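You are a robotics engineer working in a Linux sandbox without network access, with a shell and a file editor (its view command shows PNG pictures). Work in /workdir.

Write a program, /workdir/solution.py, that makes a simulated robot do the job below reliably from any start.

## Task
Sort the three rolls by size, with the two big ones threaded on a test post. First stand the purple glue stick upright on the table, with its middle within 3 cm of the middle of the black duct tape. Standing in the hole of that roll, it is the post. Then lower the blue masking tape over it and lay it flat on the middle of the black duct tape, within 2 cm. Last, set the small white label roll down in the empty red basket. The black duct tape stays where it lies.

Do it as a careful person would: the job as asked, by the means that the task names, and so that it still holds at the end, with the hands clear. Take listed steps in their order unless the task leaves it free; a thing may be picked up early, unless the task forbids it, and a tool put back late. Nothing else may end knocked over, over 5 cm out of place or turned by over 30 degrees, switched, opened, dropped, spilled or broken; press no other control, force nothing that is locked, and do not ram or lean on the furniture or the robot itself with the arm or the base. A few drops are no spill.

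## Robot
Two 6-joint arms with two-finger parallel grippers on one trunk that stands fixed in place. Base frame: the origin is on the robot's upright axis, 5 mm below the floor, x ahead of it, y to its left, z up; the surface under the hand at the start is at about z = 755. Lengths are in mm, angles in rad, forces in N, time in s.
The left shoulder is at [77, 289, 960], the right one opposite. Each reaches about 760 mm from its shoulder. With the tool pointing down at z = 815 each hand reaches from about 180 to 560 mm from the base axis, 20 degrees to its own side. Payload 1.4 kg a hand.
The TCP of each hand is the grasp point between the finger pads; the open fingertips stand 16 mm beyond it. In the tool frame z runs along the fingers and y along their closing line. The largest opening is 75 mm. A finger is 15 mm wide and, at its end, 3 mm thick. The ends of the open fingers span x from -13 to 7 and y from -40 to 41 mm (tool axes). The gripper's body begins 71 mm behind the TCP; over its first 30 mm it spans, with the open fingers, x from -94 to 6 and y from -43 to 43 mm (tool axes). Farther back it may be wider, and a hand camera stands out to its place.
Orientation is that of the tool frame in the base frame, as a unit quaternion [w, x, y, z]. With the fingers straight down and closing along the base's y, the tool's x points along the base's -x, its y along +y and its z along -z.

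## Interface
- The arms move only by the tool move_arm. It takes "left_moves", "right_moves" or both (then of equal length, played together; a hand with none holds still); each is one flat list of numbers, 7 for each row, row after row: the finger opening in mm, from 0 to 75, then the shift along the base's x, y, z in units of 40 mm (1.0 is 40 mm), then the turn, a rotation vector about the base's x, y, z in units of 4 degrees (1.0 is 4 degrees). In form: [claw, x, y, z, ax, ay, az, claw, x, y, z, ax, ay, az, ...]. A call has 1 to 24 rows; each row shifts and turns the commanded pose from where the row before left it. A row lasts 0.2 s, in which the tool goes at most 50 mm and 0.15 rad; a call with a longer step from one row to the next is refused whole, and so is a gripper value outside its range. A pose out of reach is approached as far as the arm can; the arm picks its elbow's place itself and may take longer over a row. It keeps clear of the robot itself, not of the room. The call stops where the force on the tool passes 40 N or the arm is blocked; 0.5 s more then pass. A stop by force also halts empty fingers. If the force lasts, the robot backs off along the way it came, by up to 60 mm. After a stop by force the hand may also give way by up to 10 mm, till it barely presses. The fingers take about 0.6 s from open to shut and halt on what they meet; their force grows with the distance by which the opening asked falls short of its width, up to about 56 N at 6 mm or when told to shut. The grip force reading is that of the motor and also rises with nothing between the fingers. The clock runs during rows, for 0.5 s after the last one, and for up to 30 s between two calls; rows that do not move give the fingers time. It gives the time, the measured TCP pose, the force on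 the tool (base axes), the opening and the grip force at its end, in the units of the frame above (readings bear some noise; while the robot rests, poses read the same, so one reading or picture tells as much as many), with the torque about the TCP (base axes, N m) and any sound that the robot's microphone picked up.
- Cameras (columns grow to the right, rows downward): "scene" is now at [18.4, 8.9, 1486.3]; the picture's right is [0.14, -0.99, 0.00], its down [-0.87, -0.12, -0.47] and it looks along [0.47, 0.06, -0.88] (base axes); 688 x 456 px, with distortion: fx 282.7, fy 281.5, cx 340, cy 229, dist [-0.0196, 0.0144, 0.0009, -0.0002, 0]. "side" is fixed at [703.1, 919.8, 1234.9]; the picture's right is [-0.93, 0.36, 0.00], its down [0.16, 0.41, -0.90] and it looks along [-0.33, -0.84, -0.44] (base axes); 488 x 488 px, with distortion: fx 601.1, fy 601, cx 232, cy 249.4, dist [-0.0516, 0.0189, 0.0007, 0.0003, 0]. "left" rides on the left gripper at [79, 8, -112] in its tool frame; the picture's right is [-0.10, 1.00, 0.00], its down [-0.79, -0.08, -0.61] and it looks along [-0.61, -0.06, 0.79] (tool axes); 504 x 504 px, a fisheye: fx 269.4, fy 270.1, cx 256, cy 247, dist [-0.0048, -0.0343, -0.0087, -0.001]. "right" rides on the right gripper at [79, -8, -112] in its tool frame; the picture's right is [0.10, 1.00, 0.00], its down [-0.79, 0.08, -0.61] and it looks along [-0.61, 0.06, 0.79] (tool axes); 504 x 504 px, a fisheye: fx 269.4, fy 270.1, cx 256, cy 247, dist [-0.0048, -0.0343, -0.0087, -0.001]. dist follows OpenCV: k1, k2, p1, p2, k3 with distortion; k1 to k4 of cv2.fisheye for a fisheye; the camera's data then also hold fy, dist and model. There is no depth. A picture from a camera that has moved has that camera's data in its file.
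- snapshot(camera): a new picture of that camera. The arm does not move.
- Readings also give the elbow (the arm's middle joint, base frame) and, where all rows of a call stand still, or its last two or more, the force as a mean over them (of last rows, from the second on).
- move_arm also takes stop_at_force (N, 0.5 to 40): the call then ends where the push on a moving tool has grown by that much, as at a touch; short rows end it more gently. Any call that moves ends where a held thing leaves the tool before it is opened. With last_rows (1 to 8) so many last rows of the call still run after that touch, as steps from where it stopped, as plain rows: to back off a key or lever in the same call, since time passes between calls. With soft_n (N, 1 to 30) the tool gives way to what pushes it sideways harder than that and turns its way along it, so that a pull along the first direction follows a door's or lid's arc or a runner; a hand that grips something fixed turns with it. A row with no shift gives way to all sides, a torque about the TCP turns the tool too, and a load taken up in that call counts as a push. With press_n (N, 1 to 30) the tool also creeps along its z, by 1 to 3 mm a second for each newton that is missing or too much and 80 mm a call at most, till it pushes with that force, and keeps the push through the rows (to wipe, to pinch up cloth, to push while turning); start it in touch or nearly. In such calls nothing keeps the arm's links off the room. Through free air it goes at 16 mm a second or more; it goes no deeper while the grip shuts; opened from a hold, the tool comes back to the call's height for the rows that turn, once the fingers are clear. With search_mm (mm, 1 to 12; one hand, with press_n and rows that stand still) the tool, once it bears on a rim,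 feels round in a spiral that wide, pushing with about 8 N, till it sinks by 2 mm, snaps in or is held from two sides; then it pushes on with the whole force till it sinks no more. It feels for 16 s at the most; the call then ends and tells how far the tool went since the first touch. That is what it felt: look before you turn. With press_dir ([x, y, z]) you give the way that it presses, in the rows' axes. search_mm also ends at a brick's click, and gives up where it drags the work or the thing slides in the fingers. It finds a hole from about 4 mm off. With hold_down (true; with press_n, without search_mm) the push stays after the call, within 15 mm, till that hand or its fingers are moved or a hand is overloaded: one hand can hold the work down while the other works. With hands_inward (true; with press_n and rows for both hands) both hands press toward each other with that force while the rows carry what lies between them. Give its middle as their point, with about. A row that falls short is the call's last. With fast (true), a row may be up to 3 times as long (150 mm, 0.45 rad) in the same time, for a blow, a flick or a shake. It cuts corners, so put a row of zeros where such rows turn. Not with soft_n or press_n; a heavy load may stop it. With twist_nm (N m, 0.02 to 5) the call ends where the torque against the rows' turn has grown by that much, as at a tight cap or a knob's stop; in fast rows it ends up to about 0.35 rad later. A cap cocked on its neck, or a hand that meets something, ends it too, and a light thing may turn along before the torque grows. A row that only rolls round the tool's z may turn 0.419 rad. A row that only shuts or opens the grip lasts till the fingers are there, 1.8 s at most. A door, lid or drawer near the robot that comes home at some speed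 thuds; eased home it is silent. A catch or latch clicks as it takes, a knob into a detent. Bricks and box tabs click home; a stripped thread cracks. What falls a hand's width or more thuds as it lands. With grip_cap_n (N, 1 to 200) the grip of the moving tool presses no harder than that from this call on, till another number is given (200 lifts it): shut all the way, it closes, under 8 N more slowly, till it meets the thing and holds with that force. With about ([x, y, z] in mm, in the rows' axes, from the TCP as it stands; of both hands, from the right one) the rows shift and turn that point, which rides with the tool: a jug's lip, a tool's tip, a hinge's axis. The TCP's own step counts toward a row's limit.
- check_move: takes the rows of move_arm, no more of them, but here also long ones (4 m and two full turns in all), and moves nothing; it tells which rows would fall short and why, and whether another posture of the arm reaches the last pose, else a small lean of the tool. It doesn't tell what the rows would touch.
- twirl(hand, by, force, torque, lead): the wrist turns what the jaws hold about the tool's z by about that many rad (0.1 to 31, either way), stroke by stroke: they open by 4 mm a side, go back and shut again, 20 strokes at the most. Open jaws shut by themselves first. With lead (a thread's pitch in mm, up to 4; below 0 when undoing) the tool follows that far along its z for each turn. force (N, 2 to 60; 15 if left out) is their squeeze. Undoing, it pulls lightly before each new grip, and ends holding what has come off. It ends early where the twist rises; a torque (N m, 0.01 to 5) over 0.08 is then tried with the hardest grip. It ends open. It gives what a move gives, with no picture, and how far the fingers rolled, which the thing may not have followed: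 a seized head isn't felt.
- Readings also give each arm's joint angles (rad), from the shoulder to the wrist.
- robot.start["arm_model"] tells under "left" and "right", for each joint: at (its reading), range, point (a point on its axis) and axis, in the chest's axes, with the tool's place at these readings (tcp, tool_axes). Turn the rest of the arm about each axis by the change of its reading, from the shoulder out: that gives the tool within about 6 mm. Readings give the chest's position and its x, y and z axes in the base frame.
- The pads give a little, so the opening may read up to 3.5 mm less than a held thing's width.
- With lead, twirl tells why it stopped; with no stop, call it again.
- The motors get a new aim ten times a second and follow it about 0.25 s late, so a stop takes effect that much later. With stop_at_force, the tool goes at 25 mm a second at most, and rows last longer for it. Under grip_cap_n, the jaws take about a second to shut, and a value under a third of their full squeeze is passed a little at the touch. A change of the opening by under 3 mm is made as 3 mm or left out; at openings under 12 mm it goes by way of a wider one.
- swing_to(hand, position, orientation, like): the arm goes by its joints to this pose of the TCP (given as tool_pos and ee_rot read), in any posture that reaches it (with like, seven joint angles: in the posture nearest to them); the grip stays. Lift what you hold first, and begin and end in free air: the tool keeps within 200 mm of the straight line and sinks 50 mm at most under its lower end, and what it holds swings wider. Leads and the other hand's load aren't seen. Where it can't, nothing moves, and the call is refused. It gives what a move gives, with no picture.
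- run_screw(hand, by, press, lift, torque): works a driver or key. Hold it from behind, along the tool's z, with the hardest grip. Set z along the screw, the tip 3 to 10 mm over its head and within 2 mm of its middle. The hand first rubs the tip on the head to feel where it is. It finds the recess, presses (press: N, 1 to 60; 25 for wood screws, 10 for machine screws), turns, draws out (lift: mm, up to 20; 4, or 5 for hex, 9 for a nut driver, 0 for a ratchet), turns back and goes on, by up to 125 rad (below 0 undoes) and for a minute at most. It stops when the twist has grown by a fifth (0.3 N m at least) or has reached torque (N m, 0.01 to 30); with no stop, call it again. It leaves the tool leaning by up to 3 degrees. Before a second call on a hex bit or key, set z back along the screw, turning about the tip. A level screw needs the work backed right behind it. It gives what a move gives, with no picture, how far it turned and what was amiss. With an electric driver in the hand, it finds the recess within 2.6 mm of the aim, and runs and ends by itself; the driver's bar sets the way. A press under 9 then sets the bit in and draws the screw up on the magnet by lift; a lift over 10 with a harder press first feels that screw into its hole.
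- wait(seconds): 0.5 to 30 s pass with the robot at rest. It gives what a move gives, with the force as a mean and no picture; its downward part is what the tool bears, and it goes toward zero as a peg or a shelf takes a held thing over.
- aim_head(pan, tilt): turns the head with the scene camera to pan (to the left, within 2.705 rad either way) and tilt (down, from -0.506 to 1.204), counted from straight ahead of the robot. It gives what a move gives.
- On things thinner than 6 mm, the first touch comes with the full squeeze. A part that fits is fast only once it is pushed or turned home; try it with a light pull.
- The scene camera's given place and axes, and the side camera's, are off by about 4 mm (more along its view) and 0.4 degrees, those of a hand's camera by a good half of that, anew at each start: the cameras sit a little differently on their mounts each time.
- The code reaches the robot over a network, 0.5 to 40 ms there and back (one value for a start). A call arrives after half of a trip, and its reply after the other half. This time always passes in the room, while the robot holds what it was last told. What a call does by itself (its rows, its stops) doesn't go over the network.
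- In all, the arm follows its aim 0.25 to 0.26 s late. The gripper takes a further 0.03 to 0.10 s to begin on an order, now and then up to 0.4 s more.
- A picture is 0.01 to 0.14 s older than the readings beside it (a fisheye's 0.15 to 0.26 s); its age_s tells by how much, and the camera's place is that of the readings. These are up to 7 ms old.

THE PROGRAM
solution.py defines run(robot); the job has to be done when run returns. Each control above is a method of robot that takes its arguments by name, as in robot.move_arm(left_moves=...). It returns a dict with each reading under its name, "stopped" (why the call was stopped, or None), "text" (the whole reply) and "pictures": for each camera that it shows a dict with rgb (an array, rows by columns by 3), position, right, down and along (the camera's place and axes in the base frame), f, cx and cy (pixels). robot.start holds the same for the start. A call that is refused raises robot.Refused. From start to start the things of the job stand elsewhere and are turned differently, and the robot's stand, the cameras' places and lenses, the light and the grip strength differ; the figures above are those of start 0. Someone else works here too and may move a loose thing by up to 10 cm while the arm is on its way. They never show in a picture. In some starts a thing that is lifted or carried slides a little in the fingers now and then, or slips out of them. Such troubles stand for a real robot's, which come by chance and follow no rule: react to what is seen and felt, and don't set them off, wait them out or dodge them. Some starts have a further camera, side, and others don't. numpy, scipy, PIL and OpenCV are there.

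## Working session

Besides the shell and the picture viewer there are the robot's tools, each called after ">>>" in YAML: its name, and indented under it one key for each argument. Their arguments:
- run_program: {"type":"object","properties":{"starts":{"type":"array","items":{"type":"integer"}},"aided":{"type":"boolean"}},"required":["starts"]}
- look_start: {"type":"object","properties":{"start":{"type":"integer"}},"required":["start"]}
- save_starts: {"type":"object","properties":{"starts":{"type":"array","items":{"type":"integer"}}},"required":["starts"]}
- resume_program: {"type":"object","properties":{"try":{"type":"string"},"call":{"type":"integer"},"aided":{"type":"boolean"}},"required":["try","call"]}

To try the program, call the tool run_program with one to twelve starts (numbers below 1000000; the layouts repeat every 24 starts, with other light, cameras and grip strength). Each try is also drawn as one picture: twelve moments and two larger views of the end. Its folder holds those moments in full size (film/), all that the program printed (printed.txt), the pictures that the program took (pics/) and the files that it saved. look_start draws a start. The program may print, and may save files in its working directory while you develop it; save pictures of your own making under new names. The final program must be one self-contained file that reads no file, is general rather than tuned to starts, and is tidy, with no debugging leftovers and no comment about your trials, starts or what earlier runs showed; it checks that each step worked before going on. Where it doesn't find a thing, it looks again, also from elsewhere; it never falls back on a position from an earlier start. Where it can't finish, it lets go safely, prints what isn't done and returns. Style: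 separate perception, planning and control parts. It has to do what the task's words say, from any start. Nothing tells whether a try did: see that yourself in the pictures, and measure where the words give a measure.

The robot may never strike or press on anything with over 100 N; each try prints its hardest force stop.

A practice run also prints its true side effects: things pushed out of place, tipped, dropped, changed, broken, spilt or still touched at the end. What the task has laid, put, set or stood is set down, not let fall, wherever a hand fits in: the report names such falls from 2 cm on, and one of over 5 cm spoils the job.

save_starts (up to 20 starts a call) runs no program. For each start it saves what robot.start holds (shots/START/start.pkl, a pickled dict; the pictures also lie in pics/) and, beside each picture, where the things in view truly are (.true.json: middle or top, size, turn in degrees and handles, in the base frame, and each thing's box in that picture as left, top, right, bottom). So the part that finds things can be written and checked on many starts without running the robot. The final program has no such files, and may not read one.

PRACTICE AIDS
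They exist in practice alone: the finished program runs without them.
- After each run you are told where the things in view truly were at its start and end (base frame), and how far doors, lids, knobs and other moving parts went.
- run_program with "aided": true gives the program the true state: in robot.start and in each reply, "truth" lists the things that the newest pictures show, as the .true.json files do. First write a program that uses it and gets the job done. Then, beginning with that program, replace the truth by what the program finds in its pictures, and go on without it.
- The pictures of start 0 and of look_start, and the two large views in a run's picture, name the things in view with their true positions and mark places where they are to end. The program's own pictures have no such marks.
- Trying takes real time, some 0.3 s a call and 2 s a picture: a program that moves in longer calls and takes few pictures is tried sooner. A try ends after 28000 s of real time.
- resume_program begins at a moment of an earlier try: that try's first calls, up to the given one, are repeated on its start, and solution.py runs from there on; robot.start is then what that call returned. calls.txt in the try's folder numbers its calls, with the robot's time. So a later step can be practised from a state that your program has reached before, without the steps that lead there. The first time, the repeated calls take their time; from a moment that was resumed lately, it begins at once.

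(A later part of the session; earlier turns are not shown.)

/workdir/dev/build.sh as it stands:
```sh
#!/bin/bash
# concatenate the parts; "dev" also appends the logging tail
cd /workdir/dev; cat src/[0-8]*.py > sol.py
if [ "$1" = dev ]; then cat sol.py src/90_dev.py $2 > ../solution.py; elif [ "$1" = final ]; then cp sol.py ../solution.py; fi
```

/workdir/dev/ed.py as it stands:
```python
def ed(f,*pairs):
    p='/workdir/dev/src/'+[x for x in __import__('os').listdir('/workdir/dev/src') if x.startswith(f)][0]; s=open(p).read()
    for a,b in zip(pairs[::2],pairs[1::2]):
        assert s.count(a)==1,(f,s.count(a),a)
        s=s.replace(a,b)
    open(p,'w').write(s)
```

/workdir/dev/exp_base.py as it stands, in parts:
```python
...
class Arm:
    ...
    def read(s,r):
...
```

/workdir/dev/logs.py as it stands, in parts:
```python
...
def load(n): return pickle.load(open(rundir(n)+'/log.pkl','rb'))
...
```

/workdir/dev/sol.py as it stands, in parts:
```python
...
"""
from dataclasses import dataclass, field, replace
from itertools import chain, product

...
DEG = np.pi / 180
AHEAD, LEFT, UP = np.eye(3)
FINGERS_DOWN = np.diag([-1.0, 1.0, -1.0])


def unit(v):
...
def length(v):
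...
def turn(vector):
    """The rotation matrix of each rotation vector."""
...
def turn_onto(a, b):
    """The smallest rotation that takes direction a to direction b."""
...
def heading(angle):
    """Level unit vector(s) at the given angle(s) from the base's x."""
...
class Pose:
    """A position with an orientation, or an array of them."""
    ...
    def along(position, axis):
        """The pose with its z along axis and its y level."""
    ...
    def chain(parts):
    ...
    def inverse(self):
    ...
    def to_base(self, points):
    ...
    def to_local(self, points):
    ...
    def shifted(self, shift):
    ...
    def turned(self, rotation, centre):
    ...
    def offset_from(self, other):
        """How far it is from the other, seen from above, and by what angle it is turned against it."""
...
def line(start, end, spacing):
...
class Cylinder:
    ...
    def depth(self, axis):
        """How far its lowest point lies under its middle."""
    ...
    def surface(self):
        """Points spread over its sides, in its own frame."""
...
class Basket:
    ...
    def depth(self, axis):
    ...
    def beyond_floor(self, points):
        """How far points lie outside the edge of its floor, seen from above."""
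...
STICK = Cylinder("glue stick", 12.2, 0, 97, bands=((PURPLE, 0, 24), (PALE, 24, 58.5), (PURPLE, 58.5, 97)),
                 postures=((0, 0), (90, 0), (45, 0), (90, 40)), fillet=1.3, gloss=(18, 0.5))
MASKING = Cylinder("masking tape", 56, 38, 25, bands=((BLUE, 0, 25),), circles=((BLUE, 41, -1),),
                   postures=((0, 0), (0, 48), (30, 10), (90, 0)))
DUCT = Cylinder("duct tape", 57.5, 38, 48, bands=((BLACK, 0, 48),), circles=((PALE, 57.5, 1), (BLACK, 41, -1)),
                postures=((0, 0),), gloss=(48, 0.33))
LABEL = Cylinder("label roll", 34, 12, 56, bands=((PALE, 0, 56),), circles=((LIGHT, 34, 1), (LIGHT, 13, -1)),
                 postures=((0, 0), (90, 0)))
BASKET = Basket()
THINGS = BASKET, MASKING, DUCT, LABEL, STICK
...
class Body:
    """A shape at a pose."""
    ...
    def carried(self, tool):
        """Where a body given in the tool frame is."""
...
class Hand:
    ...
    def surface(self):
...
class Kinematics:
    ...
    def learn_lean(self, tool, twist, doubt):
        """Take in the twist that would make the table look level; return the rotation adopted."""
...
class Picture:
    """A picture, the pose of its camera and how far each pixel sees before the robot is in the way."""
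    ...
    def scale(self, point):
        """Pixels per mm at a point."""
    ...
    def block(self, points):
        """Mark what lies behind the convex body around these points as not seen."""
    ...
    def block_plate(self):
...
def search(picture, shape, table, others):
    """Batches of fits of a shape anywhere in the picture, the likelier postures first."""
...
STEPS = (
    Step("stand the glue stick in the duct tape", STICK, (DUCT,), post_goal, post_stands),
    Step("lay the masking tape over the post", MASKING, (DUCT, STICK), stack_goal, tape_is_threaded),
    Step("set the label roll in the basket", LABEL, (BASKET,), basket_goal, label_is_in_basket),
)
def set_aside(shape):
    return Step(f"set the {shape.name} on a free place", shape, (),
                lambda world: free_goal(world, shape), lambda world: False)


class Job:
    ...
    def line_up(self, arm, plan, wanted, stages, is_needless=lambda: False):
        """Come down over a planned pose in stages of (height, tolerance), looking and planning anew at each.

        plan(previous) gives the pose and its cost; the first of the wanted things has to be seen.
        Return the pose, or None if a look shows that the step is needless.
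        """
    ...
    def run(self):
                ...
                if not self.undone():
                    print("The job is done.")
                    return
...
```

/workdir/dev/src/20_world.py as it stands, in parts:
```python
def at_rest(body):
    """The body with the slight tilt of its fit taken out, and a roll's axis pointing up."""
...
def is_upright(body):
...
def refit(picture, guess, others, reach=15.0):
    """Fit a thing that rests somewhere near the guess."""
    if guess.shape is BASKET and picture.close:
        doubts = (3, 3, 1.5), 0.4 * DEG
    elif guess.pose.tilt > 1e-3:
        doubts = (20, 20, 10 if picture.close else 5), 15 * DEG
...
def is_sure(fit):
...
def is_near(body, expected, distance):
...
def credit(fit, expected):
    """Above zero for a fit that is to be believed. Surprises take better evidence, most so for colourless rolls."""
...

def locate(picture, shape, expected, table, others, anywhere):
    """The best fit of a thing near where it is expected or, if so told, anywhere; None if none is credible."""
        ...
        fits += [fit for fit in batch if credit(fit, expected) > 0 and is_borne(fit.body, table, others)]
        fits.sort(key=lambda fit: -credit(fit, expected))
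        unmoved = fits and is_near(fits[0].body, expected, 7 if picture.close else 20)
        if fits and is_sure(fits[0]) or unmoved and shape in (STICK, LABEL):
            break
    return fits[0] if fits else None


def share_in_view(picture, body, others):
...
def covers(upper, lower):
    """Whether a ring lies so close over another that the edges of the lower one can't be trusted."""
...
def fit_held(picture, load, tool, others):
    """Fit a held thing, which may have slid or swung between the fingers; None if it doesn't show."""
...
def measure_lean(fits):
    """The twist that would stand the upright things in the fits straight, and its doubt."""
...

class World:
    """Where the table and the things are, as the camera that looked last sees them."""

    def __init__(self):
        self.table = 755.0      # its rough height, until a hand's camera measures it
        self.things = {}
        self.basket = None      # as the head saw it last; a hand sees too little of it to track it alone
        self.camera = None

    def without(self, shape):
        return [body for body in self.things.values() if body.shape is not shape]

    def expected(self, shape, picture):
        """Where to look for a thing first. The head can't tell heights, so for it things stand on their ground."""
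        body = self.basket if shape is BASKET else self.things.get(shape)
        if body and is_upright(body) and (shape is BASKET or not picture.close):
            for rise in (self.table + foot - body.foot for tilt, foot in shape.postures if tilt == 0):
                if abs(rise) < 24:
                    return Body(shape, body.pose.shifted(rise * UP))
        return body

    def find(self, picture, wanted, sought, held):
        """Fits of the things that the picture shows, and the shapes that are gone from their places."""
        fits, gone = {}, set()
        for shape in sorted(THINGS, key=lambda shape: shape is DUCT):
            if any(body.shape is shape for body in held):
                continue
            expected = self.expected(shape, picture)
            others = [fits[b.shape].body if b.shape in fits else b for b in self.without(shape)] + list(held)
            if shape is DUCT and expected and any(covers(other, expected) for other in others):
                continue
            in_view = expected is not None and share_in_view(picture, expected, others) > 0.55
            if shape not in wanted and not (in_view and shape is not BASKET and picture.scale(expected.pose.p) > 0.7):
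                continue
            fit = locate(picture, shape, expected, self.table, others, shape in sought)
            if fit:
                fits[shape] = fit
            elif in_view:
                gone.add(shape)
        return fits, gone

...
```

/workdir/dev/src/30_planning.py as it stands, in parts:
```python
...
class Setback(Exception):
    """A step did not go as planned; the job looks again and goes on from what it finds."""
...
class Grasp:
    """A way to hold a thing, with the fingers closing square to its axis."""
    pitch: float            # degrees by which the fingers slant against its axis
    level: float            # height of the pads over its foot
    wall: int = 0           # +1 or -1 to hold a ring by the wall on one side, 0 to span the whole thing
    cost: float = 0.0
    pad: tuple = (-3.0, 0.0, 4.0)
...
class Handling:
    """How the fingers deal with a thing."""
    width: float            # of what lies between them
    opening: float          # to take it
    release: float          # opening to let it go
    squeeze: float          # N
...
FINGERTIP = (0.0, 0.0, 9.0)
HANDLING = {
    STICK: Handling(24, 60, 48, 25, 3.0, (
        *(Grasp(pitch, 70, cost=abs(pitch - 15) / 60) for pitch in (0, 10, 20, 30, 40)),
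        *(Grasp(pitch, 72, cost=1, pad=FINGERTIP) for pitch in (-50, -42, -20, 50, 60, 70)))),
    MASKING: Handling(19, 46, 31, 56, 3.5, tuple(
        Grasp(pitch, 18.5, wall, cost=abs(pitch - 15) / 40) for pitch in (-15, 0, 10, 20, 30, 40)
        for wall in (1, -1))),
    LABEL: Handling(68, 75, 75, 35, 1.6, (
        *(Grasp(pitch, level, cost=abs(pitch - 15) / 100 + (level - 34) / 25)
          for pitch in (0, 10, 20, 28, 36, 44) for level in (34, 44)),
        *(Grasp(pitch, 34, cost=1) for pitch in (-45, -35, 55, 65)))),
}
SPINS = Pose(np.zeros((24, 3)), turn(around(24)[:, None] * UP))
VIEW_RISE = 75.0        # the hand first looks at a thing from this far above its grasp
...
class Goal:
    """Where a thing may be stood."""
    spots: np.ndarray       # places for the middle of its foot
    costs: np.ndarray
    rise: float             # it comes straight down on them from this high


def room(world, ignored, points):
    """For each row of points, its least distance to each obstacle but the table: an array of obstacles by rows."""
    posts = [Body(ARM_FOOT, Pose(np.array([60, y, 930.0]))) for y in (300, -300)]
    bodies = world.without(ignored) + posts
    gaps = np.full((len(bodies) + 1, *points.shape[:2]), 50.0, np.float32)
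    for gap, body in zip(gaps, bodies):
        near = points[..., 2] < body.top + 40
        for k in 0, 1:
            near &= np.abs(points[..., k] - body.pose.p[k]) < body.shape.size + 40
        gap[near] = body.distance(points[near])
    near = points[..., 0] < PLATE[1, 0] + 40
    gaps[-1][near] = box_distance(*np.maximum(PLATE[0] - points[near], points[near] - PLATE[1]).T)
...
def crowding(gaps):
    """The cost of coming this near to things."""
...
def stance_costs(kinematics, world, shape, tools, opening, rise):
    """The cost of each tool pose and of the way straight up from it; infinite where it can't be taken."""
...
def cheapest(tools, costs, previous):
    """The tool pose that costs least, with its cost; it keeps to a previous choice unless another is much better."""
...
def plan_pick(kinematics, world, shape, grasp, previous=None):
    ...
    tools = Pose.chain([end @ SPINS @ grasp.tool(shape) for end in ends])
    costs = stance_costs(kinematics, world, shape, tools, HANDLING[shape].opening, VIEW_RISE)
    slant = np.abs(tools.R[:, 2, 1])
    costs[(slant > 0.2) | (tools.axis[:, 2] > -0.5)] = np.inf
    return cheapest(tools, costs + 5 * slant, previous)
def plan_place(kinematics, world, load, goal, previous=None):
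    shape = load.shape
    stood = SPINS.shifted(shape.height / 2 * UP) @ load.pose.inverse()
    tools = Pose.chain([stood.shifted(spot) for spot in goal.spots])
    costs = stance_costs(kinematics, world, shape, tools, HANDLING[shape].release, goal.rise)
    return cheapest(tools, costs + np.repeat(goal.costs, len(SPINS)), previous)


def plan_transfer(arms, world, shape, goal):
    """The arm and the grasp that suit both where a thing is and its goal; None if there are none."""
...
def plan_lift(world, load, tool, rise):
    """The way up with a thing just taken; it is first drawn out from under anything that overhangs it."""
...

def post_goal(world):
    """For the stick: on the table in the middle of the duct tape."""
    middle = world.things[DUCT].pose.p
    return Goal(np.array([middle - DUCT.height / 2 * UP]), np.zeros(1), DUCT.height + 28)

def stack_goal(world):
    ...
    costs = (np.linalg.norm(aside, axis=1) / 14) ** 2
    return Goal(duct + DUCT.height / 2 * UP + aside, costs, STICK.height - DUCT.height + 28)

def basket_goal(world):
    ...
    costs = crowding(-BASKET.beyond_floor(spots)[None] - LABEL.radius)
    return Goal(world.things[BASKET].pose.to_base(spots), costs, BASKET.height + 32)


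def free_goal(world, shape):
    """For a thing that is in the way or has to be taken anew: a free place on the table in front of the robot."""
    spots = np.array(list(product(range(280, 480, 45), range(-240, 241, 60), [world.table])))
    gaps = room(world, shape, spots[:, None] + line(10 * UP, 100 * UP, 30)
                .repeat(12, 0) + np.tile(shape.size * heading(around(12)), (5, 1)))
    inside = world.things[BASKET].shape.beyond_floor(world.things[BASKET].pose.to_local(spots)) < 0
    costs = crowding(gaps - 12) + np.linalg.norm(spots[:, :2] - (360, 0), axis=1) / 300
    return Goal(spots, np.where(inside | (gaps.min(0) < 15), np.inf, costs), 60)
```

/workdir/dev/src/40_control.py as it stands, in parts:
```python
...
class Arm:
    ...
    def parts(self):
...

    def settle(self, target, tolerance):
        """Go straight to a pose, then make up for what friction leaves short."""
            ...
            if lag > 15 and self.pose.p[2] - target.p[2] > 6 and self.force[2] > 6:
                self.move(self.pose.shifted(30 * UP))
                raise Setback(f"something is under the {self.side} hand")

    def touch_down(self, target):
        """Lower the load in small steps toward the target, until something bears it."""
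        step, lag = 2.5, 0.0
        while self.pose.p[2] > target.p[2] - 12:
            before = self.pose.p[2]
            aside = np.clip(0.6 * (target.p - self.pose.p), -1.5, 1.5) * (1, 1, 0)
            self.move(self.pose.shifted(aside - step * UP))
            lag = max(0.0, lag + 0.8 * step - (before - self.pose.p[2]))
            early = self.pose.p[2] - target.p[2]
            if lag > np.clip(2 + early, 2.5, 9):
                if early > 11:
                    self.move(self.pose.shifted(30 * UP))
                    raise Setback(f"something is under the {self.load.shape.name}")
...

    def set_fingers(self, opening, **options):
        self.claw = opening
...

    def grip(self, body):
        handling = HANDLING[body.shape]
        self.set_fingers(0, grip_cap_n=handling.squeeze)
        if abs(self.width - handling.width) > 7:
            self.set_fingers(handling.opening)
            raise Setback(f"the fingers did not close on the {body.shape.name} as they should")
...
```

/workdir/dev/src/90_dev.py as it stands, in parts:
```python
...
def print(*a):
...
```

```bash
cd /workdir/dev && cp -r src src_ctx3 && cat > /tmp/e.py <<'E'
from ed import ed
ed('20',
'''    if guess.shape is BASKET and picture.close:
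        doubts = (3, 3, 1.5), 0.4 * DEG
    elif guess.pose.tilt > 1e-3:''','''    if guess.pose.tilt > 1e-3:''',
'''        fits.sort(key=lambda fit: -credit(fit, expected))
        unmoved = fits and is_near(fits[0].body, expected, 7 if picture.close else 20)
        if fits and is_sure(fits[0]) or unmoved and shape in (STICK, LABEL):
            break
    return fits[0] if fits else None
''','''        fits.sort(key=lambda fit: -credit(fit, expected) - 0.25 * fit.share)
        if fits and is_conclusive(picture, fits[0], expected):
            break
    return fits[0] if fits else None
''',
'''def locate(picture''','''def is_conclusive(picture, fit, expected):
    """Whether a fit makes it needless to search on."""
    if fit.body.shape in (STICK, LABEL) and is_near(fit.body, expected, 7 if picture.close else 20):
        return is_upright(fit.body) or is_sure(fit)
    return is_sure(fit) and (fit.share > 0.8 or is_near(fit.body, expected, 38))


def locate(picture''')
s=open('src/20_world.py').read()
s=s[:s.index('class World:')]+'''class World:
    """Where the table and the things are, as the camera that looked last sees them."""

    def __init__(self):
        self.table = 755.0      # its rough height, until a hand's camera measures it
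        self.things = {}
        self.homes = {}         # where each thing was first seen
        self.camera = None

    def knows(self, *shapes):
        return all(shape in self.things for shape in shapes)

    def without(self, shape):
        return [body for body in self.things.values() if body.shape is not shape]

    def expected(self, shape, picture):
        """Where to look for a thing first. The head can't tell heights, so for it things stand on their ground."""
        body = self.things.get(shape)
        if body and is_upright(body) and not picture.close:
            for rise in (self.table + foot - body.foot for tilt, foot in shape.postures if tilt == 0):
                if abs(rise) < 24:
                    return Body(shape, body.pose.shifted(rise * UP))
        return body

    def find(self, picture, wanted, sought, held):
        """Fits of the things that the picture shows, and the shapes that are gone from their places.

        Wanted things are looked for near their places, sought ones anywhere, others if they are in plain view.
        """
        fits, gone = {}, set()
        for shape in sorted(THINGS, key=lambda shape: shape is DUCT):
            if shape is BASKET and picture.close or any(body.shape is shape for body in held):
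                continue
            expected = self.expected(shape, picture)
            others = [fit.body for fit in fits.values()] + list(held)
            others += [body for body in self.without(shape) if body.shape not in fits]
            if shape is DUCT and expected and any(covers(other, expected) for other in others):
                continue
            in_view = expected is not None and share_in_view(picture, expected, others) > 0.55
            if shape in wanted or in_view and picture.scale(expected.pose.p) > 0.7:
                fit = locate(picture, shape, expected, self.table, others, shape in sought)
                if fit:
                    fits[shape] = fit
                elif in_view:
                    gone.add(shape)
        return fits, gone

    def table_rise(self, fits):
        """By how much the fits of things that stand on the table put it higher than it was thought to be."""
        rises, weights = [0.0], [0.01]
        for fit in fits:
            rise = at_rest(fit.body).foot - self.table
            if abs(rise) < 30:
                rises.append(rise)
                weights.append(1 / (fit.spread[2, 2] + 0.5) ** 2)
        return np.average(rises, weights=weights)

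    def update(self, camera, fits, handled=None):
        """Take in new fits. Cameras disagree a little, so unseen things follow their nearest seen neighbour."""
        seen = {shape: at_rest(fit.body) for shape, fit in fits.items()}
        rise = 0.0 if camera == HEAD else self.table_rise(fits.values())
        anchors = [self.things[shape] for shape in seen
                   if shape is not BASKET and is_near(seen[shape], self.things.get(shape), 38)
                   and (camera != self.camera or shape is not handled)]
        for shape, body in self.things.items():
            shift = rise * UP
            anchors.sort(key=lambda anchor: length(anchor.pose.p - body.pose.p) - anchor.shape.radius)
            if anchors and body.distance(anchors[0].pose.p) < 140:
                shift = shift + (seen[anchors[0].shape].pose.p - anchors[0].pose.p) * (1, 1, 0)
            self.things[shape] = Body(shape, body.pose.shifted(shift))
        self.things.update(seen)
        self.homes = {shape: body.pose.p for shape, body in seen.items()} | self.homes
        self.table, self.camera = self.table + rise, camera


'''
open('src/20_world.py','w').write(s)
ed('00','FINGERS_DOWN = np.diag([-1.0, 1.0, -1.0])\n','FINGERS_DOWN = np.diag([-1.0, 1.0, -1.0])\nHEAD = "scene"      # the name of the head\'s camera\n',
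'from dataclasses import','from collections import Counter\nfrom dataclasses import')
ed('30',
'''    level: float            # height of the pads over its foot
''','''    level: float            # height of the pads over its foot
    opening: float          # of the fingers as they go down around it
''',
'''    opening: float          # to take it
''','',
'''    STICK: Handling(24, 60, 48, 25, 3.0, (
        *(Grasp(pitch, 70, cost=abs(pitch - 15) / 60) for pitch in (0, 10, 20, 30, 40)),
        *(Grasp(pitch, 72, cost=1, pad=FINGERTIP) for pitch in (-50, -42, -20, 50, 60, 70)))),
    MASKING: Handling(19, 46, 31, 56, 3.5, tuple(
        Grasp(pitch, 18.5, wall, cost=abs(pitch - 15) / 40) for pitch in (-15, 0, 10, 20, 30, 40)
        for wall in (1, -1))),
    LABEL: Handling(68, 75, 75, 35, 1.6, (
        *(Grasp(pitch, level, cost=abs(pitch - 15) / 100 + (level - 34) / 25)
          for pitch in (0, 10, 20, 28, 36, 44) for level in (34, 44)),
        *(Grasp(pitch, 34, cost=1) for pitch in (-45, -35, 55, 65)))),
''','''    STICK: Handling(24, 48, 25, 3.0, (
        *(Grasp(pitch, 70, 60, cost=abs(pitch - 15) / 60) for pitch in (0, 10, 20, 30, 40)),
        *(Grasp(pitch, level, 46, cost=1 + abs(level - 68) / 40, pad=FINGERTIP)
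          for pitch in (-90, -65, -50, -38, -20, 20, 38, 50, 65, 90) for level in (48, 68, 85)))),
    MASKING: Handling(19, 31, 56, 3.5, tuple(
        Grasp(pitch, 18.5, opening, wall, cost=abs(pitch - 15) / 40 + (46 - opening) / 20)
        for pitch in (-15, 0, 10, 20, 30, 40) for opening in (46, 33) for wall in (1, -1))),
    LABEL: Handling(68, 75, 35, 1.6, (
        *(Grasp(pitch, level, 75, cost=abs(pitch - 15) / 100 + (level - 34) / 25)
          for pitch in (0, 10, 20, 28, 36, 44) for level in (34, 44)),
        *(Grasp(pitch, 30, 75, cost=1) for pitch in (-75, -60, -45, -35, 55, 65, 75, 90)))),
''',
'''    """Where a thing may be stood."""
    spots: np.ndarray       # places for the middle of its foot
    costs: np.ndarray
    rise: float             # it comes straight down on them from this high
''','''    """Where a thing may be put."""
    spots: np.ndarray       # places for its lowest point
    costs: np.ndarray
    rise: float             # it comes straight down on them from this high
    play: float             # how far it may miss them
    may_lie: bool = False   # on its side, if it can't be stood
''',
'HANDLING[shape].opening, VIEW_RISE)','grasp.opening, VIEW_RISE)',
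'(slant > 0.2)','(slant > 0.6)',
'''    stood = SPINS.shifted(shape.height / 2 * UP) @ load.pose.inverse()
    tools = Pose.chain([stood.shifted(spot) for spot in goal.spots])
    costs = stance_costs(kinematics, world, shape, tools, HANDLING[shape].release, goal.rise)
    return cheapest(tools, costs + np.repeat(goal.costs, len(SPINS)), previous)
''','''    hanging = FINGERS_DOWN @ load.pose.axis
    postures = [(UP, 0.0)]
    if goal.may_lie and abs(hanging[2]) < 0.7:
        postures.append((unit(hanging * (1, 1, 0)), 4.0))
    tools, costs = [], []
    for (axis, posture_cost), (spot, spot_cost) in product(postures, zip(goal.spots, goal.costs)):
        R = SPINS.R @ turn_onto(hanging, axis) @ FINGERS_DOWN
        tools.append(Pose(spot + shape.depth(axis) * UP - R @ load.pose.p, R))
        costs += [posture_cost + spot_cost] * len(SPINS)
    tools = Pose.chain(tools)
    return cheapest(tools, stance_costs(kinematics, world, shape, tools, HANDLING[shape].release, goal.rise) + costs,
                    previous)
''',
'np.zeros(1), DUCT.height + 28)','np.zeros(1), rise=DUCT.height + 28, play=3.5)',
'costs, STICK.height - DUCT.height + 28)','costs, rise=STICK.height - DUCT.height + 28, play=3.5)',
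'costs, BASKET.height + 32)','costs, rise=BASKET.height + 32, play=7, may_lie=True)',
'''def post_goal(world):''','''def plan_view(kinematics, world, point):
    """A pose from which a hand's camera looks down on a point, or toward it if it is too far."""
    swing = kinematics.swing(point)
    reach = np.clip(length((point - kinematics.foot)[:2]), 240, 480)
    pitch = np.interp(reach, (240, 480), (0, 25)) * DEG
    return Pose(kinematics.foot + swing @ (reach, 0, world.table + 170), swing @ turn(-pitch * LEFT) @ FINGERS_DOWN)


def post_goal(world):''')
s=open('src/30_planning.py').read()
s=s[:s.index('def free_goal')]+'''def free_goal(world, shape):
    """For a thing that is in the way or has to be taken anew: a free place among those where the things stood."""
    ground = [(1 - share) * a + share * b for a, b in combinations(world.homes.values(), 2) for share in (0.33, 0.67)]
    spots = np.array([*ground, *world.homes.values()]) * (1, 1, 0) + world.table * UP
    column = line(15 * UP, 105 * UP, 30)
    gaps = room(world, shape, spots[:, None] + column) - shape.size
    return Goal(spots, np.where(gaps.min(0) > 3, crowding(gaps / 2), np.inf), rise=60, play=8, may_lie=True)


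'''
open('src/30_planning.py','w').write(s)
ed('30','''def room(world, ignored, points):
    """For each row of points, its least distance to each obstacle but the table: an array of obstacles by rows."""''',
'''def room(world, ignored, points, plenty=40.0):
    """For each obstacle but the table, its least distance from each row of points, counted up to plenty."""''',
'50.0, np.float32)','plenty, np.float32)','body.top + 40','body.top + plenty','body.shape.size + 40','body.shape.size + plenty','PLATE[1, 0] + 40','PLATE[1, 0] + plenty',
'spots[:, None] + column) - shape.size','spots[:, None] + column, plenty=150) - shape.size')
ed('00','import chain, product','import chain, combinations, product')
ed('40',
'''    def grip(self, body):
        handling = HANDLING[body.shape]
''','''    def grip(self, body):
        handling, opening = HANDLING[body.shape], self.claw
''','self.set_fingers(handling.opening)','self.set_fingers(opening)',
'''    def settle(self''','''    def rise(self, height):
        if height > 3:
            self.move(self.pose.shifted(height * UP), pace=12)

    def settle(self''',
'''                self.move(self.pose.shifted(30 * UP))
                raise Setback(f"something is under the {self.side} hand")''','''                self.rise(30)
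                raise Setback(f"something is under the {self.side} hand")''')
s=open('src/40_control.py').read()
a,b=s.index('    def touch_down'),s.index('    def set_fingers')
s=s[:a]+'''    def touch_down(self, target):
        """Lower the load in small steps until the hand lags behind them; return how high over the target that is."""
        step, lag = 2.5, 0.0
        height = self.pose.p[2] - target.p[2]
        while height > -12 and lag < np.clip(2 + height, 2.5, 16):
            miss = (target.p - self.pose.p) * (1, 1, 0)
            self.move(self.pose.shifted(unit(miss) * np.clip(0.6 * length(miss) - 1, 0, 1.5) - step * UP))
            before, height = height, self.pose.p[2] - target.p[2]
            lag = max(0.0, lag + 0.8 * step - (before - height))
        return height

'''+s[b:]
open('src/40_control.py','w').write(s)
E
python3 - <<'E'
import sys; sys.path.insert(0,'/workdir/dev'); exec(open('/tmp/e.py').read())
E
cat > src/50_job.py <<'E'
# ======================================================================================
# The job: its steps, their checks, and what to do after a setback
# ======================================================================================

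def off_middle(world, shape):
    return world.things[shape].pose.offset_from(world.things[DUCT].pose)[0]


def post_stands(world):
    if not world.knows(STICK, DUCT):
        return False
    stick = world.things[STICK]
    leeway = 27 if tape_is_threaded(world) else 16      # the tape has yet to pass over it
    return is_upright(stick) and abs(stick.foot - world.table) < 20 and off_middle(world, STICK) < leeway


def tape_is_threaded(world):
    if not world.knows(MASKING, DUCT):
        return False
    tape = world.things[MASKING]
    return is_upright(tape) and abs(tape.foot - world.things[DUCT].top) < 15 and off_middle(world, MASKING) < 16


def tape_bars_the_post(world):
    return (world.knows(MASKING, DUCT) and world.things[MASKING].top > world.things[DUCT].top
            and off_middle(world, MASKING) < DUCT.bore + MASKING.radius)


def label_is_in_basket(world):
    if not world.knows(LABEL, BASKET):
        return False
    label, basket = world.things[LABEL], world.things[BASKET]
    return BASKET.beyond_floor(basket.pose.to_local(label.pose.p)) < -10 and label.foot < world.table + 30


@dataclass(frozen=True)
class Step:
    words: str
    shape: object           # what is moved
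    marks: tuple            # what its goal depends on
    goal: object            # world -> Goal
    holds: object = None    # world -> whether the thing is at its goal


STEPS = (
    Step("stand the glue stick in the duct tape", STICK, (DUCT,), post_goal, post_stands),
    Step("lay the masking tape over the post", MASKING, (DUCT, STICK), stack_goal, tape_is_threaded),
    Step("set the label roll in the basket", LABEL, (BASKET,), basket_goal, label_is_in_basket),
)


def set_aside(shape):
    return Step(f"set the {shape.name} on a free place", shape, (), lambda world: free_goal(world, shape))


class Job:
    ROUNDS = 20
    PATIENCE = 4        # how often the same setback is put up with

    def __init__(self, robot):
        self.robot = robot
        self.head = Head(robot)
        self.arms = [Arm(robot, side) for side in ("left", "right")]
        self.world = World()
        self.taken = set()          # things that a hand has held
        self.not_set_down = set()   # those of them that are held or have fallen
        self.setbacks = Counter()

    @property
    def holder(self):
        return next((arm for arm in self.arms if arm.load), None)

    # ---- Looking ----

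    def look(self, arm, wanted, sought=()):
        """Bring the world, an arm's lean and its load up to date with its camera; return what is seen and gone."""
        picture, tool = arm.take_picture()
        if arm.load:
            fit = fit_held(picture, arm.load, tool, self.world.without(arm.load.shape))
            arm.load = fit.body.carried(tool.inverse()) if fit else arm.load
        fits, gone = self.world.find(picture, wanted, sought, [arm.load.carried(tool)] if arm.load else [])
        twist = arm.kinematics.learn_lean(tool, *measure_lean(fits.values()))
        fits = {shape: replace(fit, body=Body(shape, fit.body.pose.turned(twist, tool.p)))
                for shape, fit in fits.items()}
        self.world.update(arm.side, fits, handled=wanted[0] if wanted else None)
        return set(fits), gone

    def glance(self, wanted):
        """Bring the wanted things up to date with the head's camera; return what is seen and gone."""
        held = [arm.load.carried(arm.pose) for arm in self.arms if arm.load]
        fits, gone = self.world.find(self.head.take_picture(self.arms), wanted, wanted, held)
        self.world.update(HEAD, fits)
        for shape in gone:
            del self.world.things[shape]
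        return set(fits), gone

    def survey(self):
        """Move the empty hands out of the way and look the table over, turning the head if a thing is missing."""
        for arm in self.arms:
            self.park(arm)
        for pan in 0.0, 0.4, -0.4, 0.0:
            self.head.aim(pan)
            self.glance(THINGS)
            if len(self.world.things) + bool(self.holder) == len(THINGS):
                return

    def seek(self, shape):
        """Find a thing from close by: where it should be, else near the other things, else all over the table."""
        bodies = sorted(self.world.things.values(), key=lambda body: body.shape is not shape)
        spread = [np.array([x, y, 0]) for y in (-420, -140, 140, 420) for x in (290, 520)]
        for point in [body.pose.p for body in bodies] + spread if shape is not BASKET else []:
            arm = min(self.arms, key=lambda arm: length((point - arm.kinematics.foot)[:2]))
            arm.claw = 75
            self.travel(arm, plan_view(arm.kinematics, self.world, point))
            if shape in self.look(arm, (shape,), sought=(shape,))[0]:
                return
        self.world.things.pop(shape, None)
        raise Setback(f"the {shape.name} is not to be found")

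    # ---- Moving ----

    def park(self, arm):
        if not arm.load and length(arm.pose.p - arm.rest.p) > 30:
            arm.rise(self.world.table + STICK.height + 35 - arm.pose.p[2])
            arm.follow(plan_way(arm.kinematics, self.world, arm.pose, arm.rest, arm.width, None), 34)

    def travel(self, arm, target):
        """Take an arm to a pose, clear of everything and with the other arm parked."""
        for other in self.arms:
            if other is not arm:
                self.park(other)
        way = plan_way(arm.kinematics, self.world, arm.pose, target, max(arm.width, arm.claw), arm.load)
        arm.follow(way, 22 if arm.load else 34)

    def line_up(self, arm, plan, guides, stages):
        """Come down over a planned pose in stages of (height, tolerance), looking and planning anew at each.

        plan(previous) gives the pose and its cost; the guides are the things that it depends on.
        """
        def replan(previous):
            pose, cost = plan(previous)
            if not np.isfinite(cost):
                raise Setback(f"there is no room or reach for the {arm.side} hand")
            return pose

        target, stage, tries = replan(None), 0, 0
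        for _ in range(14):
            height, tolerance = stages[stage]
            distance, angle = arm.pose.offset_from(target)
            if stage == 0 and (distance > 25 or angle > 12 * DEG):
                self.travel(arm, target.shifted(height * UP))
            arm.settle(target.shifted(height * UP), min(0.7 * tolerance, 6))
            seen, gone = self.look(arm, guides)
            if BASKET in guides:    # a hand's camera shows too little of it
                seen, gone = self.glance(guides)
            if guides and seen.isdisjoint(guides) and (stage == 0 or height > 0 and guides[0] in gone):
                arm.rise(stages[0][0] - height)
                raise Setback(f"the {guides[0].name} is not where it was")
            target = replan(target)
            distance, angle = arm.pose.offset_from(target)
            if distance < tolerance * (1 + 0.3 * tries) and angle < (2 + tolerance / 3 + tries) * DEG:
                stage, tries = stage + 1, 0
                if stage == len(stages):
                    return target
            elif stage > 0 and (distance > 14 or angle > 12 * DEG):
                arm.rise(stages[0][0] - height)
                stage, tries = 0, 0
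            else:
                tries += 1
        raise Setback(f"the {arm.side} hand could not be lined up")

    # ---- Handling ----

    def pick(self, arm, grasp, shape):
        """Take a thing, lift it a little and see how it sits in the hand."""
        world = self.world

        def plan(previous):
            return plan_pick(arm.kinematics, world, shape, grasp, previous)

        arm.claw = grasp.opening
        clear = clear_height(world, plan(None)[0])
        self.line_up(arm, plan, (shape,), ((VIEW_RISE, 20), (clear, HANDLING[shape].precision), (0, 4)))
        body = world.things[shape]
        if shape.reversible and (arm.pose @ grasp.tool(shape).inverse()).axis @ body.pose.axis < 0:
            body = Body(shape, Pose.along(body.pose.p, -body.pose.axis))
        arm.grip(body)
        del world.things[shape]
        self.taken.add(shape)
        self.not_set_down.add(shape)
        arm.follow(plan_lift(world, arm.load, arm.pose, 40), 12)
        self.look(arm, ())

    def place(self, arm, step):
        """Set the arm's load down at the step's goal."""
        def plan(previous):
            return plan_place(arm.kinematics, self.world, arm.load, step.goal(self.world), previous)

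        goal = step.goal(self.world)
        target = self.line_up(arm, plan, step.marks, ((goal.rise, goal.play + 3.5), (12, goal.play)))
        if arm.touch_down(target) > 11:
            arm.rise(goal.rise)
            raise Setback(f"something is under the {step.shape.name}")
        self.let_go(arm, step.marks)

    def let_go(self, arm, marks=()):
        """Open the fingers, draw back and look at the result."""
        shape = arm.load.shape
        self.world.things[shape] = at_rest(arm.release())
        self.not_set_down.discard(shape)
        arm.rise(VIEW_RISE)
        self.look(arm, (shape, *marks))

    def fetch(self, step):
        """Take the step's thing, or what is in its way, unless a close look shows that there is no need."""
        world, shape = self.world, step.shape
        for needed in (*step.marks, shape):
            if not world.knows(needed) or needed is shape and shape in self.taken:
                self.seek(needed)
        if self.undone()[:1] != [step]:
            return
        if shape is STICK and tape_bars_the_post(world):
            options = [set_aside(MASKING)]
        else:
            options = [step, set_aside(shape)]
        for option in options:
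            choice = plan_transfer(self.arms, world, option.shape, option.goal(world))
            if choice:
                return self.pick(*choice, option.shape)
        if not step.holds(world):
            raise Setback(f"no hand can take the {options[0].shape.name}")
        print(f"The {shape.name} fell into its place, and no hand can get at it to set it down anew.")
        self.not_set_down.discard(shape)

    def deliver(self, arm, step):
        """Take the arm's load to the step's goal or, if that can't be done as it is held, to a free place."""
        world, shape = self.world, arm.load.shape
        if not (shape is step.shape and world.knows(*step.marks)
                and np.isfinite(plan_place(arm.kinematics, world, arm.load, step.goal(world))[1])):
            step = set_aside(shape)
        self.place(arm, step)

    # ---- The course of the job ----

    def undone(self):
        return [step for step in STEPS if step.shape in self.not_set_down or not step.holds(self.world)]

    def attempt(self, action, *arguments):
        """Whether an action came to its end without a setback."""
        try:
            action(*arguments)
        except (Setback, self.robot.Refused) as setback:
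            print(f"Setback: {setback}.")
            self.setbacks[str(setback)] += 1
            return False
        return True

    def carry_out(self, step):
        """Fetch and deliver; a thing that twice fails to be delivered is put down to be taken anew."""
        if not self.holder:
            self.attempt(self.fetch, step)
        for option in step, step, None:
            if self.holder and not self.attempt(self.deliver, self.holder,
                                                option or set_aside(self.holder.load.shape)):
                self.attempt(self.survey)

    def give_up(self):
        """Lower what is still held straight down, let it go and clear the hands."""
        arm = self.holder
        if arm:
            arm.touch_down(arm.pose.shifted((self.world.table - arm.load.carried(arm.pose).foot) * UP))
            self.let_go(arm)

    def run(self):
        self.attempt(self.survey)
        for _ in range(self.ROUNDS):
            if not self.undone() or max(self.setbacks.values(), default=0) > self.PATIENCE:
                break
            self.carry_out(self.undone()[0])
            self.attempt(self.survey)
        if self.undone():
            self.attempt(self.give_up)
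            self.attempt(self.survey)
        undone = "; ".join(step.words for step in self.undone())
        print(f"Not done: {undone}." if undone else "The job is done.")


def run(robot):
    Job(robot).run()
E
cat >> src/40_control.py <<'E'
class Head:
    TILT = 1.0

    def __init__(self, robot):
        self.robot, self.pan = robot, None

    def aim(self, pan):
        if pan != self.pan:
            self.robot.aim_head(pan=pan, tilt=self.TILT)
            self.pan = pan

    def take_picture(self, arms):
        picture = Picture(self.robot.snapshot(camera=HEAD)["pictures"][HEAD])
        picture.block_plate()
        for part in chain(*(arm.parts() for arm in arms)):
            picture.block(part)
        return picture


E
./build.sh; python3 --version
cat > t8.py <<'E'
from t6 import *
from multiprocessing import Pool
import collections
def one(k):
    rng=np.random.default_rng(k); A=arms(); s=k%20; w=world(s); w.homes={a:b.pose.p for a,b in w.things.items()}
    sh=STICK; mode=MODE
    for _ in range(200):
        h=rng.uniform(0,2*np.pi)
        if mode=='lie':
            t=rng.uniform(0,1); p=(1-t)*w.homes[STICK]+t*w.homes[DUCT]+rng.normal(0,55,3); p[2]=w.table+12.2; b=Body(STICK,Pose.along(p,heading(h)))
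        elif mode=='lean':
            ax=heading(h)*np.sin(52*DEG)+UP*np.cos(52*DEG); foot=w.homes[DUCT]*(1,1,0)-30.5*heading(h)+(w.table+9.7)*UP; b=Body(STICK,Pose.along(foot+48.5*ax,ax)); break
        elif mode=='top':
            p=w.homes[DUCT]+rng.normal(0,10,3); p[2]=w.table+60.5; b=Body(STICK,Pose.along(p,heading(h))); break
        elif mode in('label','labelup'):
            sh=LABEL; t=rng.uniform(0,.8); p=(1-t)*w.homes[LABEL]+t*w.homes[BASKET]+rng.normal(0,30,3); p[2]=w.table+4.5+(34 if mode=='label' else 28); b=Body(LABEL,Pose.along(p,heading(h) if mode=='label' else UP))
        elif mode=='tape':
            sh=MASKING; w.things[STICK]=Body(STICK,Pose(post_goal(w).spots[0]+48.5*UP+rng.normal(0,4,3)*(1,1,0))); b=Body(sh,Pose(w.homes[DUCT]+37*UP+rng.normal(0,10,3)*(1,1,0)))
        if b.pose.p[0]>245 and room(w,sh,b.pose.to_base(sh.surface())[None]).min()>0: break
    w.things[sh]=b; t=time.time(); goal={STICK:post_goal,LABEL:basket_goal,MASKING:stack_goal}[sh](w)
    r=plan_transfer(A,w,sh,goal); kind='direct'
    if not r: goal=free_goal(w,sh); r=plan_transfer(A,w,sh,goal); kind='aside'
    if not r: return 'none',time.time()-t,(s,b.pose.p.round(),round(h/DEG))
    a,g=r; load=Body(sh,g.tool(sh).inverse()); q,c=plan_place(a.kinematics,w,load,goal); e=load.carried(q)
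    if e.pose.tilt>1: kind+=' lying'
    if kind=='aside lying':
        w.things[sh]=at_rest(e); kind+=' then '+str(bool(plan_transfer(A,w,sh,{STICK:post_goal,LABEL:basket_goal}[sh](w))))
    return kind,time.time()-t,(g.pitch,g.level,g.opening)
for MODE in sys.argv[1:]:
    R=Pool(4).map(one,range(120)); print(MODE,collections.Counter(r[0] for r in R),'time max %.1f'%max(r[1] for r in R)); print('  ',collections.Counter(r[2] for r in R if r[0]!='none').most_common(8)); print('  ',[r[2] for r in R if r[0]=='none'][:6])
E
sed -i '1a import sys' t8.py; nproc; OMP_NUM_THREADS=1 OPENBLAS_NUM_THREADS=1 python3 t8.py lie lean top label labelup tape
```

```text
Python 3.13.15
2
lie Counter({'direct': 65, 'aside lying then True': 16, 'none': 16, 'aside lying then False': 14, 'aside': 9}) time max 1.6
   [((-65, 85, 46), 20), ((-50, 85, 46), 19), ((65, 85, 46), 17), ((90, 68, 46), 13), ((90, 48, 46), 7), ((-65, 68, 46), 7), ((65, 68, 46), 6), ((-90, 48, 46), 6)]
   [(7, array([665., -48., 761.]), 314), (4, array([ 421., -331.,  771.]), 205), (5, array([ 447., -149.,  766.]), 70), (11, array([ 555., -200.,  764.]), 325), (19, array([652., -47., 764.]), 285), (5, array([ 469., -186.,  766.]), 206)]
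lean Counter({'direct': 113, 'aside lying then True': 6, 'aside lying then False': 1}) time max 0.7
   [((50, 85, 46), 47), ((-38, 85, 46), 40), ((65, 85, 46), 19), ((90, 85, 46), 7), ((-50, 85, 46), 4), ((65, 68, 46), 2), ((38, 85, 46), 1)]
   []
top Counter({'direct': 97, 'aside lying then True': 11, 'none': 6, 'aside lying then False': 5, 'aside': 1}) time max 1.2
   [((-50, 85, 46), 44), ((65, 85, 46), 33), ((65, 68, 46), 14), ((90, 48, 46), 7), ((90, 68, 46), 7), ((50, 85, 46), 3), ((-50, 68, 46), 1), ((-90, 68, 46), 1)]
   [(11, array([ 595., -304.,  812.]), 325), (11, array([ 586., -309.,  812.]), 339), (13, array([551., -81., 814.]), 4), (2, array([ 587., -192.,  804.]), 359), (13, array([551., -78., 814.]), 355), (6, array([ 568., -239.,  802.]), 354)]
label Counter({'direct': 63, 'direct lying': 39, 'none': 18}) time max 1.1
   [((44, 34, 75), 28), ((-35, 30, 75), 19), ((-75, 30, 75), 17), ((90, 30, 75), 13), ((44, 44, 75), 11), ((-60, 30, 75), 5), ((75, 30, 75), 3), ((-45, 30, 75), 3)]
   [(1, array([600., 214., 796.]), 184), (7, array([601., 269., 788.]), 225), (15, array([419., 122., 786.]), 320), (16, array([587., 144., 792.]), 8), (10, array([377., 373., 780.]), 85), (18, array([331., 385., 780.]), 175)]
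labelup Counter({'direct': 118, 'aside': 2}) time max 1.0
   [((44, 34, 75), 53), ((36, 34, 75), 10), ((28, 44, 75), 8), ((20, 44, 75), 8), ((0, 34, 75), 7), ((28, 34, 75), 7), ((36, 44, 75), 6), ((10, 44, 75), 6)]
   []
tape Counter({'direct': 120}) time max 1.5
   [((0, 18.5, 33), 30), ((0, 18.5, 46), 30), ((10, 18.5, 46), 20), ((10, 18.5, 33), 14), ((20, 18.5, 46), 12), ((30, 18.5, 46), 9), ((20, 18.5, 33), 2), ((30, 18.5, 33), 2)]
   []
```

```bash
cd /workdir/dev && python3 - <<'E'
from ed import ed
ed('90',"lambda s, arm, g, step: (arm.side, g, step.words))","lambda s, arm, g, shape: '%s %s p%d l%d o%d' % (arm.side, shape.name.split()[0], g.pitch, g.level, g.opening))\n_tell(Job, 'seek', lambda s, shape: shape.name)",
"'The job', 'calls'","'The ', 'calls', 'DROP'")
E
cat > sumr.py <<'E'
import sys,glob,re,itertools,pickle,numpy as np
def final(d):
    T={}
    for e in pickle.load(open(d+'/log.pkl','rb')):
        T.update({t['name']:t for t in e['truth'] or [] if 'centre' in t})
    return T
for a in sys.argv[1:]:
    lo,hi=(a.split('-')*2)[:2] if '-' not in a else a.split('-')
    for n in range(int(lo),int(hi)+1):
        for d in sorted(glob.glob('/workdir/runs/%03d_*'%n),key=lambda d:(len(d),d)):
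            out=[]; k='0'
            for l in open(d+'/trace.txt'):
                w=l.split()
                if l.startswith('  look'): k=w[1]
                if l.startswith('PICK'): out.append('| %s@%s:%s,%s'%(w[2][:4],k,w[1][0],''.join(w[3:])))
                elif l.startswith('PLACE') and 'free' in l: out.append('aside')
                elif l.startswith('GRIP'): out.append('G')
                elif l.startswith('RELEASE'): out.append('R')
                elif l.startswith(('DROP','SEEK')): out.append(l.strip()[:9]+'@'+k)
                elif l.startswith('Setback'): out.append('<'+l.strip()[9:70].replace('the ','')+'@'+k+'>')
                elif l.startswith(('CRASH','Not done','The ','calls')): out.append('<'+l.strip()[:70]+'>')
                elif 'GONE' in l: out.append('gone:'+','.join(x[:4] for x in re.findall(r"'(.*?)'",re.search(r"GONE \[.*?\]",l)[0]))+'@'+k+w[4][0])
                elif '!!' in l: out.append(l.strip()[:30])
                elif 'NOFIT' in l and 'scene' not in last: out.append('NOFIT')
                elif 'in hand' in l:
                    m=re.search(r'change ([\d.]+) mm ([\d.]+)',l)
                    if float(m[1])>7 or float(m[2])>6: out.append('slid(%s,%s)'%(m[1],m[2]))
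                if l.startswith('  look'): last=l
            print(d.split('/')[-1].replace('_start','.').lstrip('0'),*[k+('x%d'%n if n>1 else '') for k,n in ((k,len(list(g))) for k,g in itertools.groupby(out))])
E
cat > drop.tpl <<'E'
_send = Arm.send; _DROPS = [WHAT]
def _dsend(self, steps, **options):
    if self.load and self.load.shape in _DROPS and len(steps) > 5 and sys._getframe(3).f_code.co_name == 'travel':
        _DROPS.remove(self.load.shape); rng = np.random.default_rng(int(abs(self.pose.p.sum()) * 1000) % 99991)
        k = int(rng.uniform(LOW, 1) * min(len(steps), 22)); w = min(75, self.width + 14); print('DROP', k, len(steps))
        rows = [[w if i >= k else 0, *(s[:3] / 40), *(s[3:] / (4 * DEG))] for i, s in enumerate(steps[:k + 2])]
        self.reply = self.robot.move_arm(**{self.side + '_moves': np.ravel(rows).tolist()})
        self.reply = self.robot.move_arm(**{self.side + '_moves': [w, 0, 0, .4, 0, 0, 0] * 2})
        steps = np.zeros((4, 6))
    _send(self, steps, **options)
Arm.send = _dsend
E
cat > drop.sh <<'E'
#!/bin/bash
cd /workdir/dev; sed "s/WHAT/$1/; s/LOW/${2:-0}/" drop.tpl > drop.py; ./build.sh dev drop.py
E
chmod +x drop.sh; ./drop.sh STICK
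```

```text
(no output)
```

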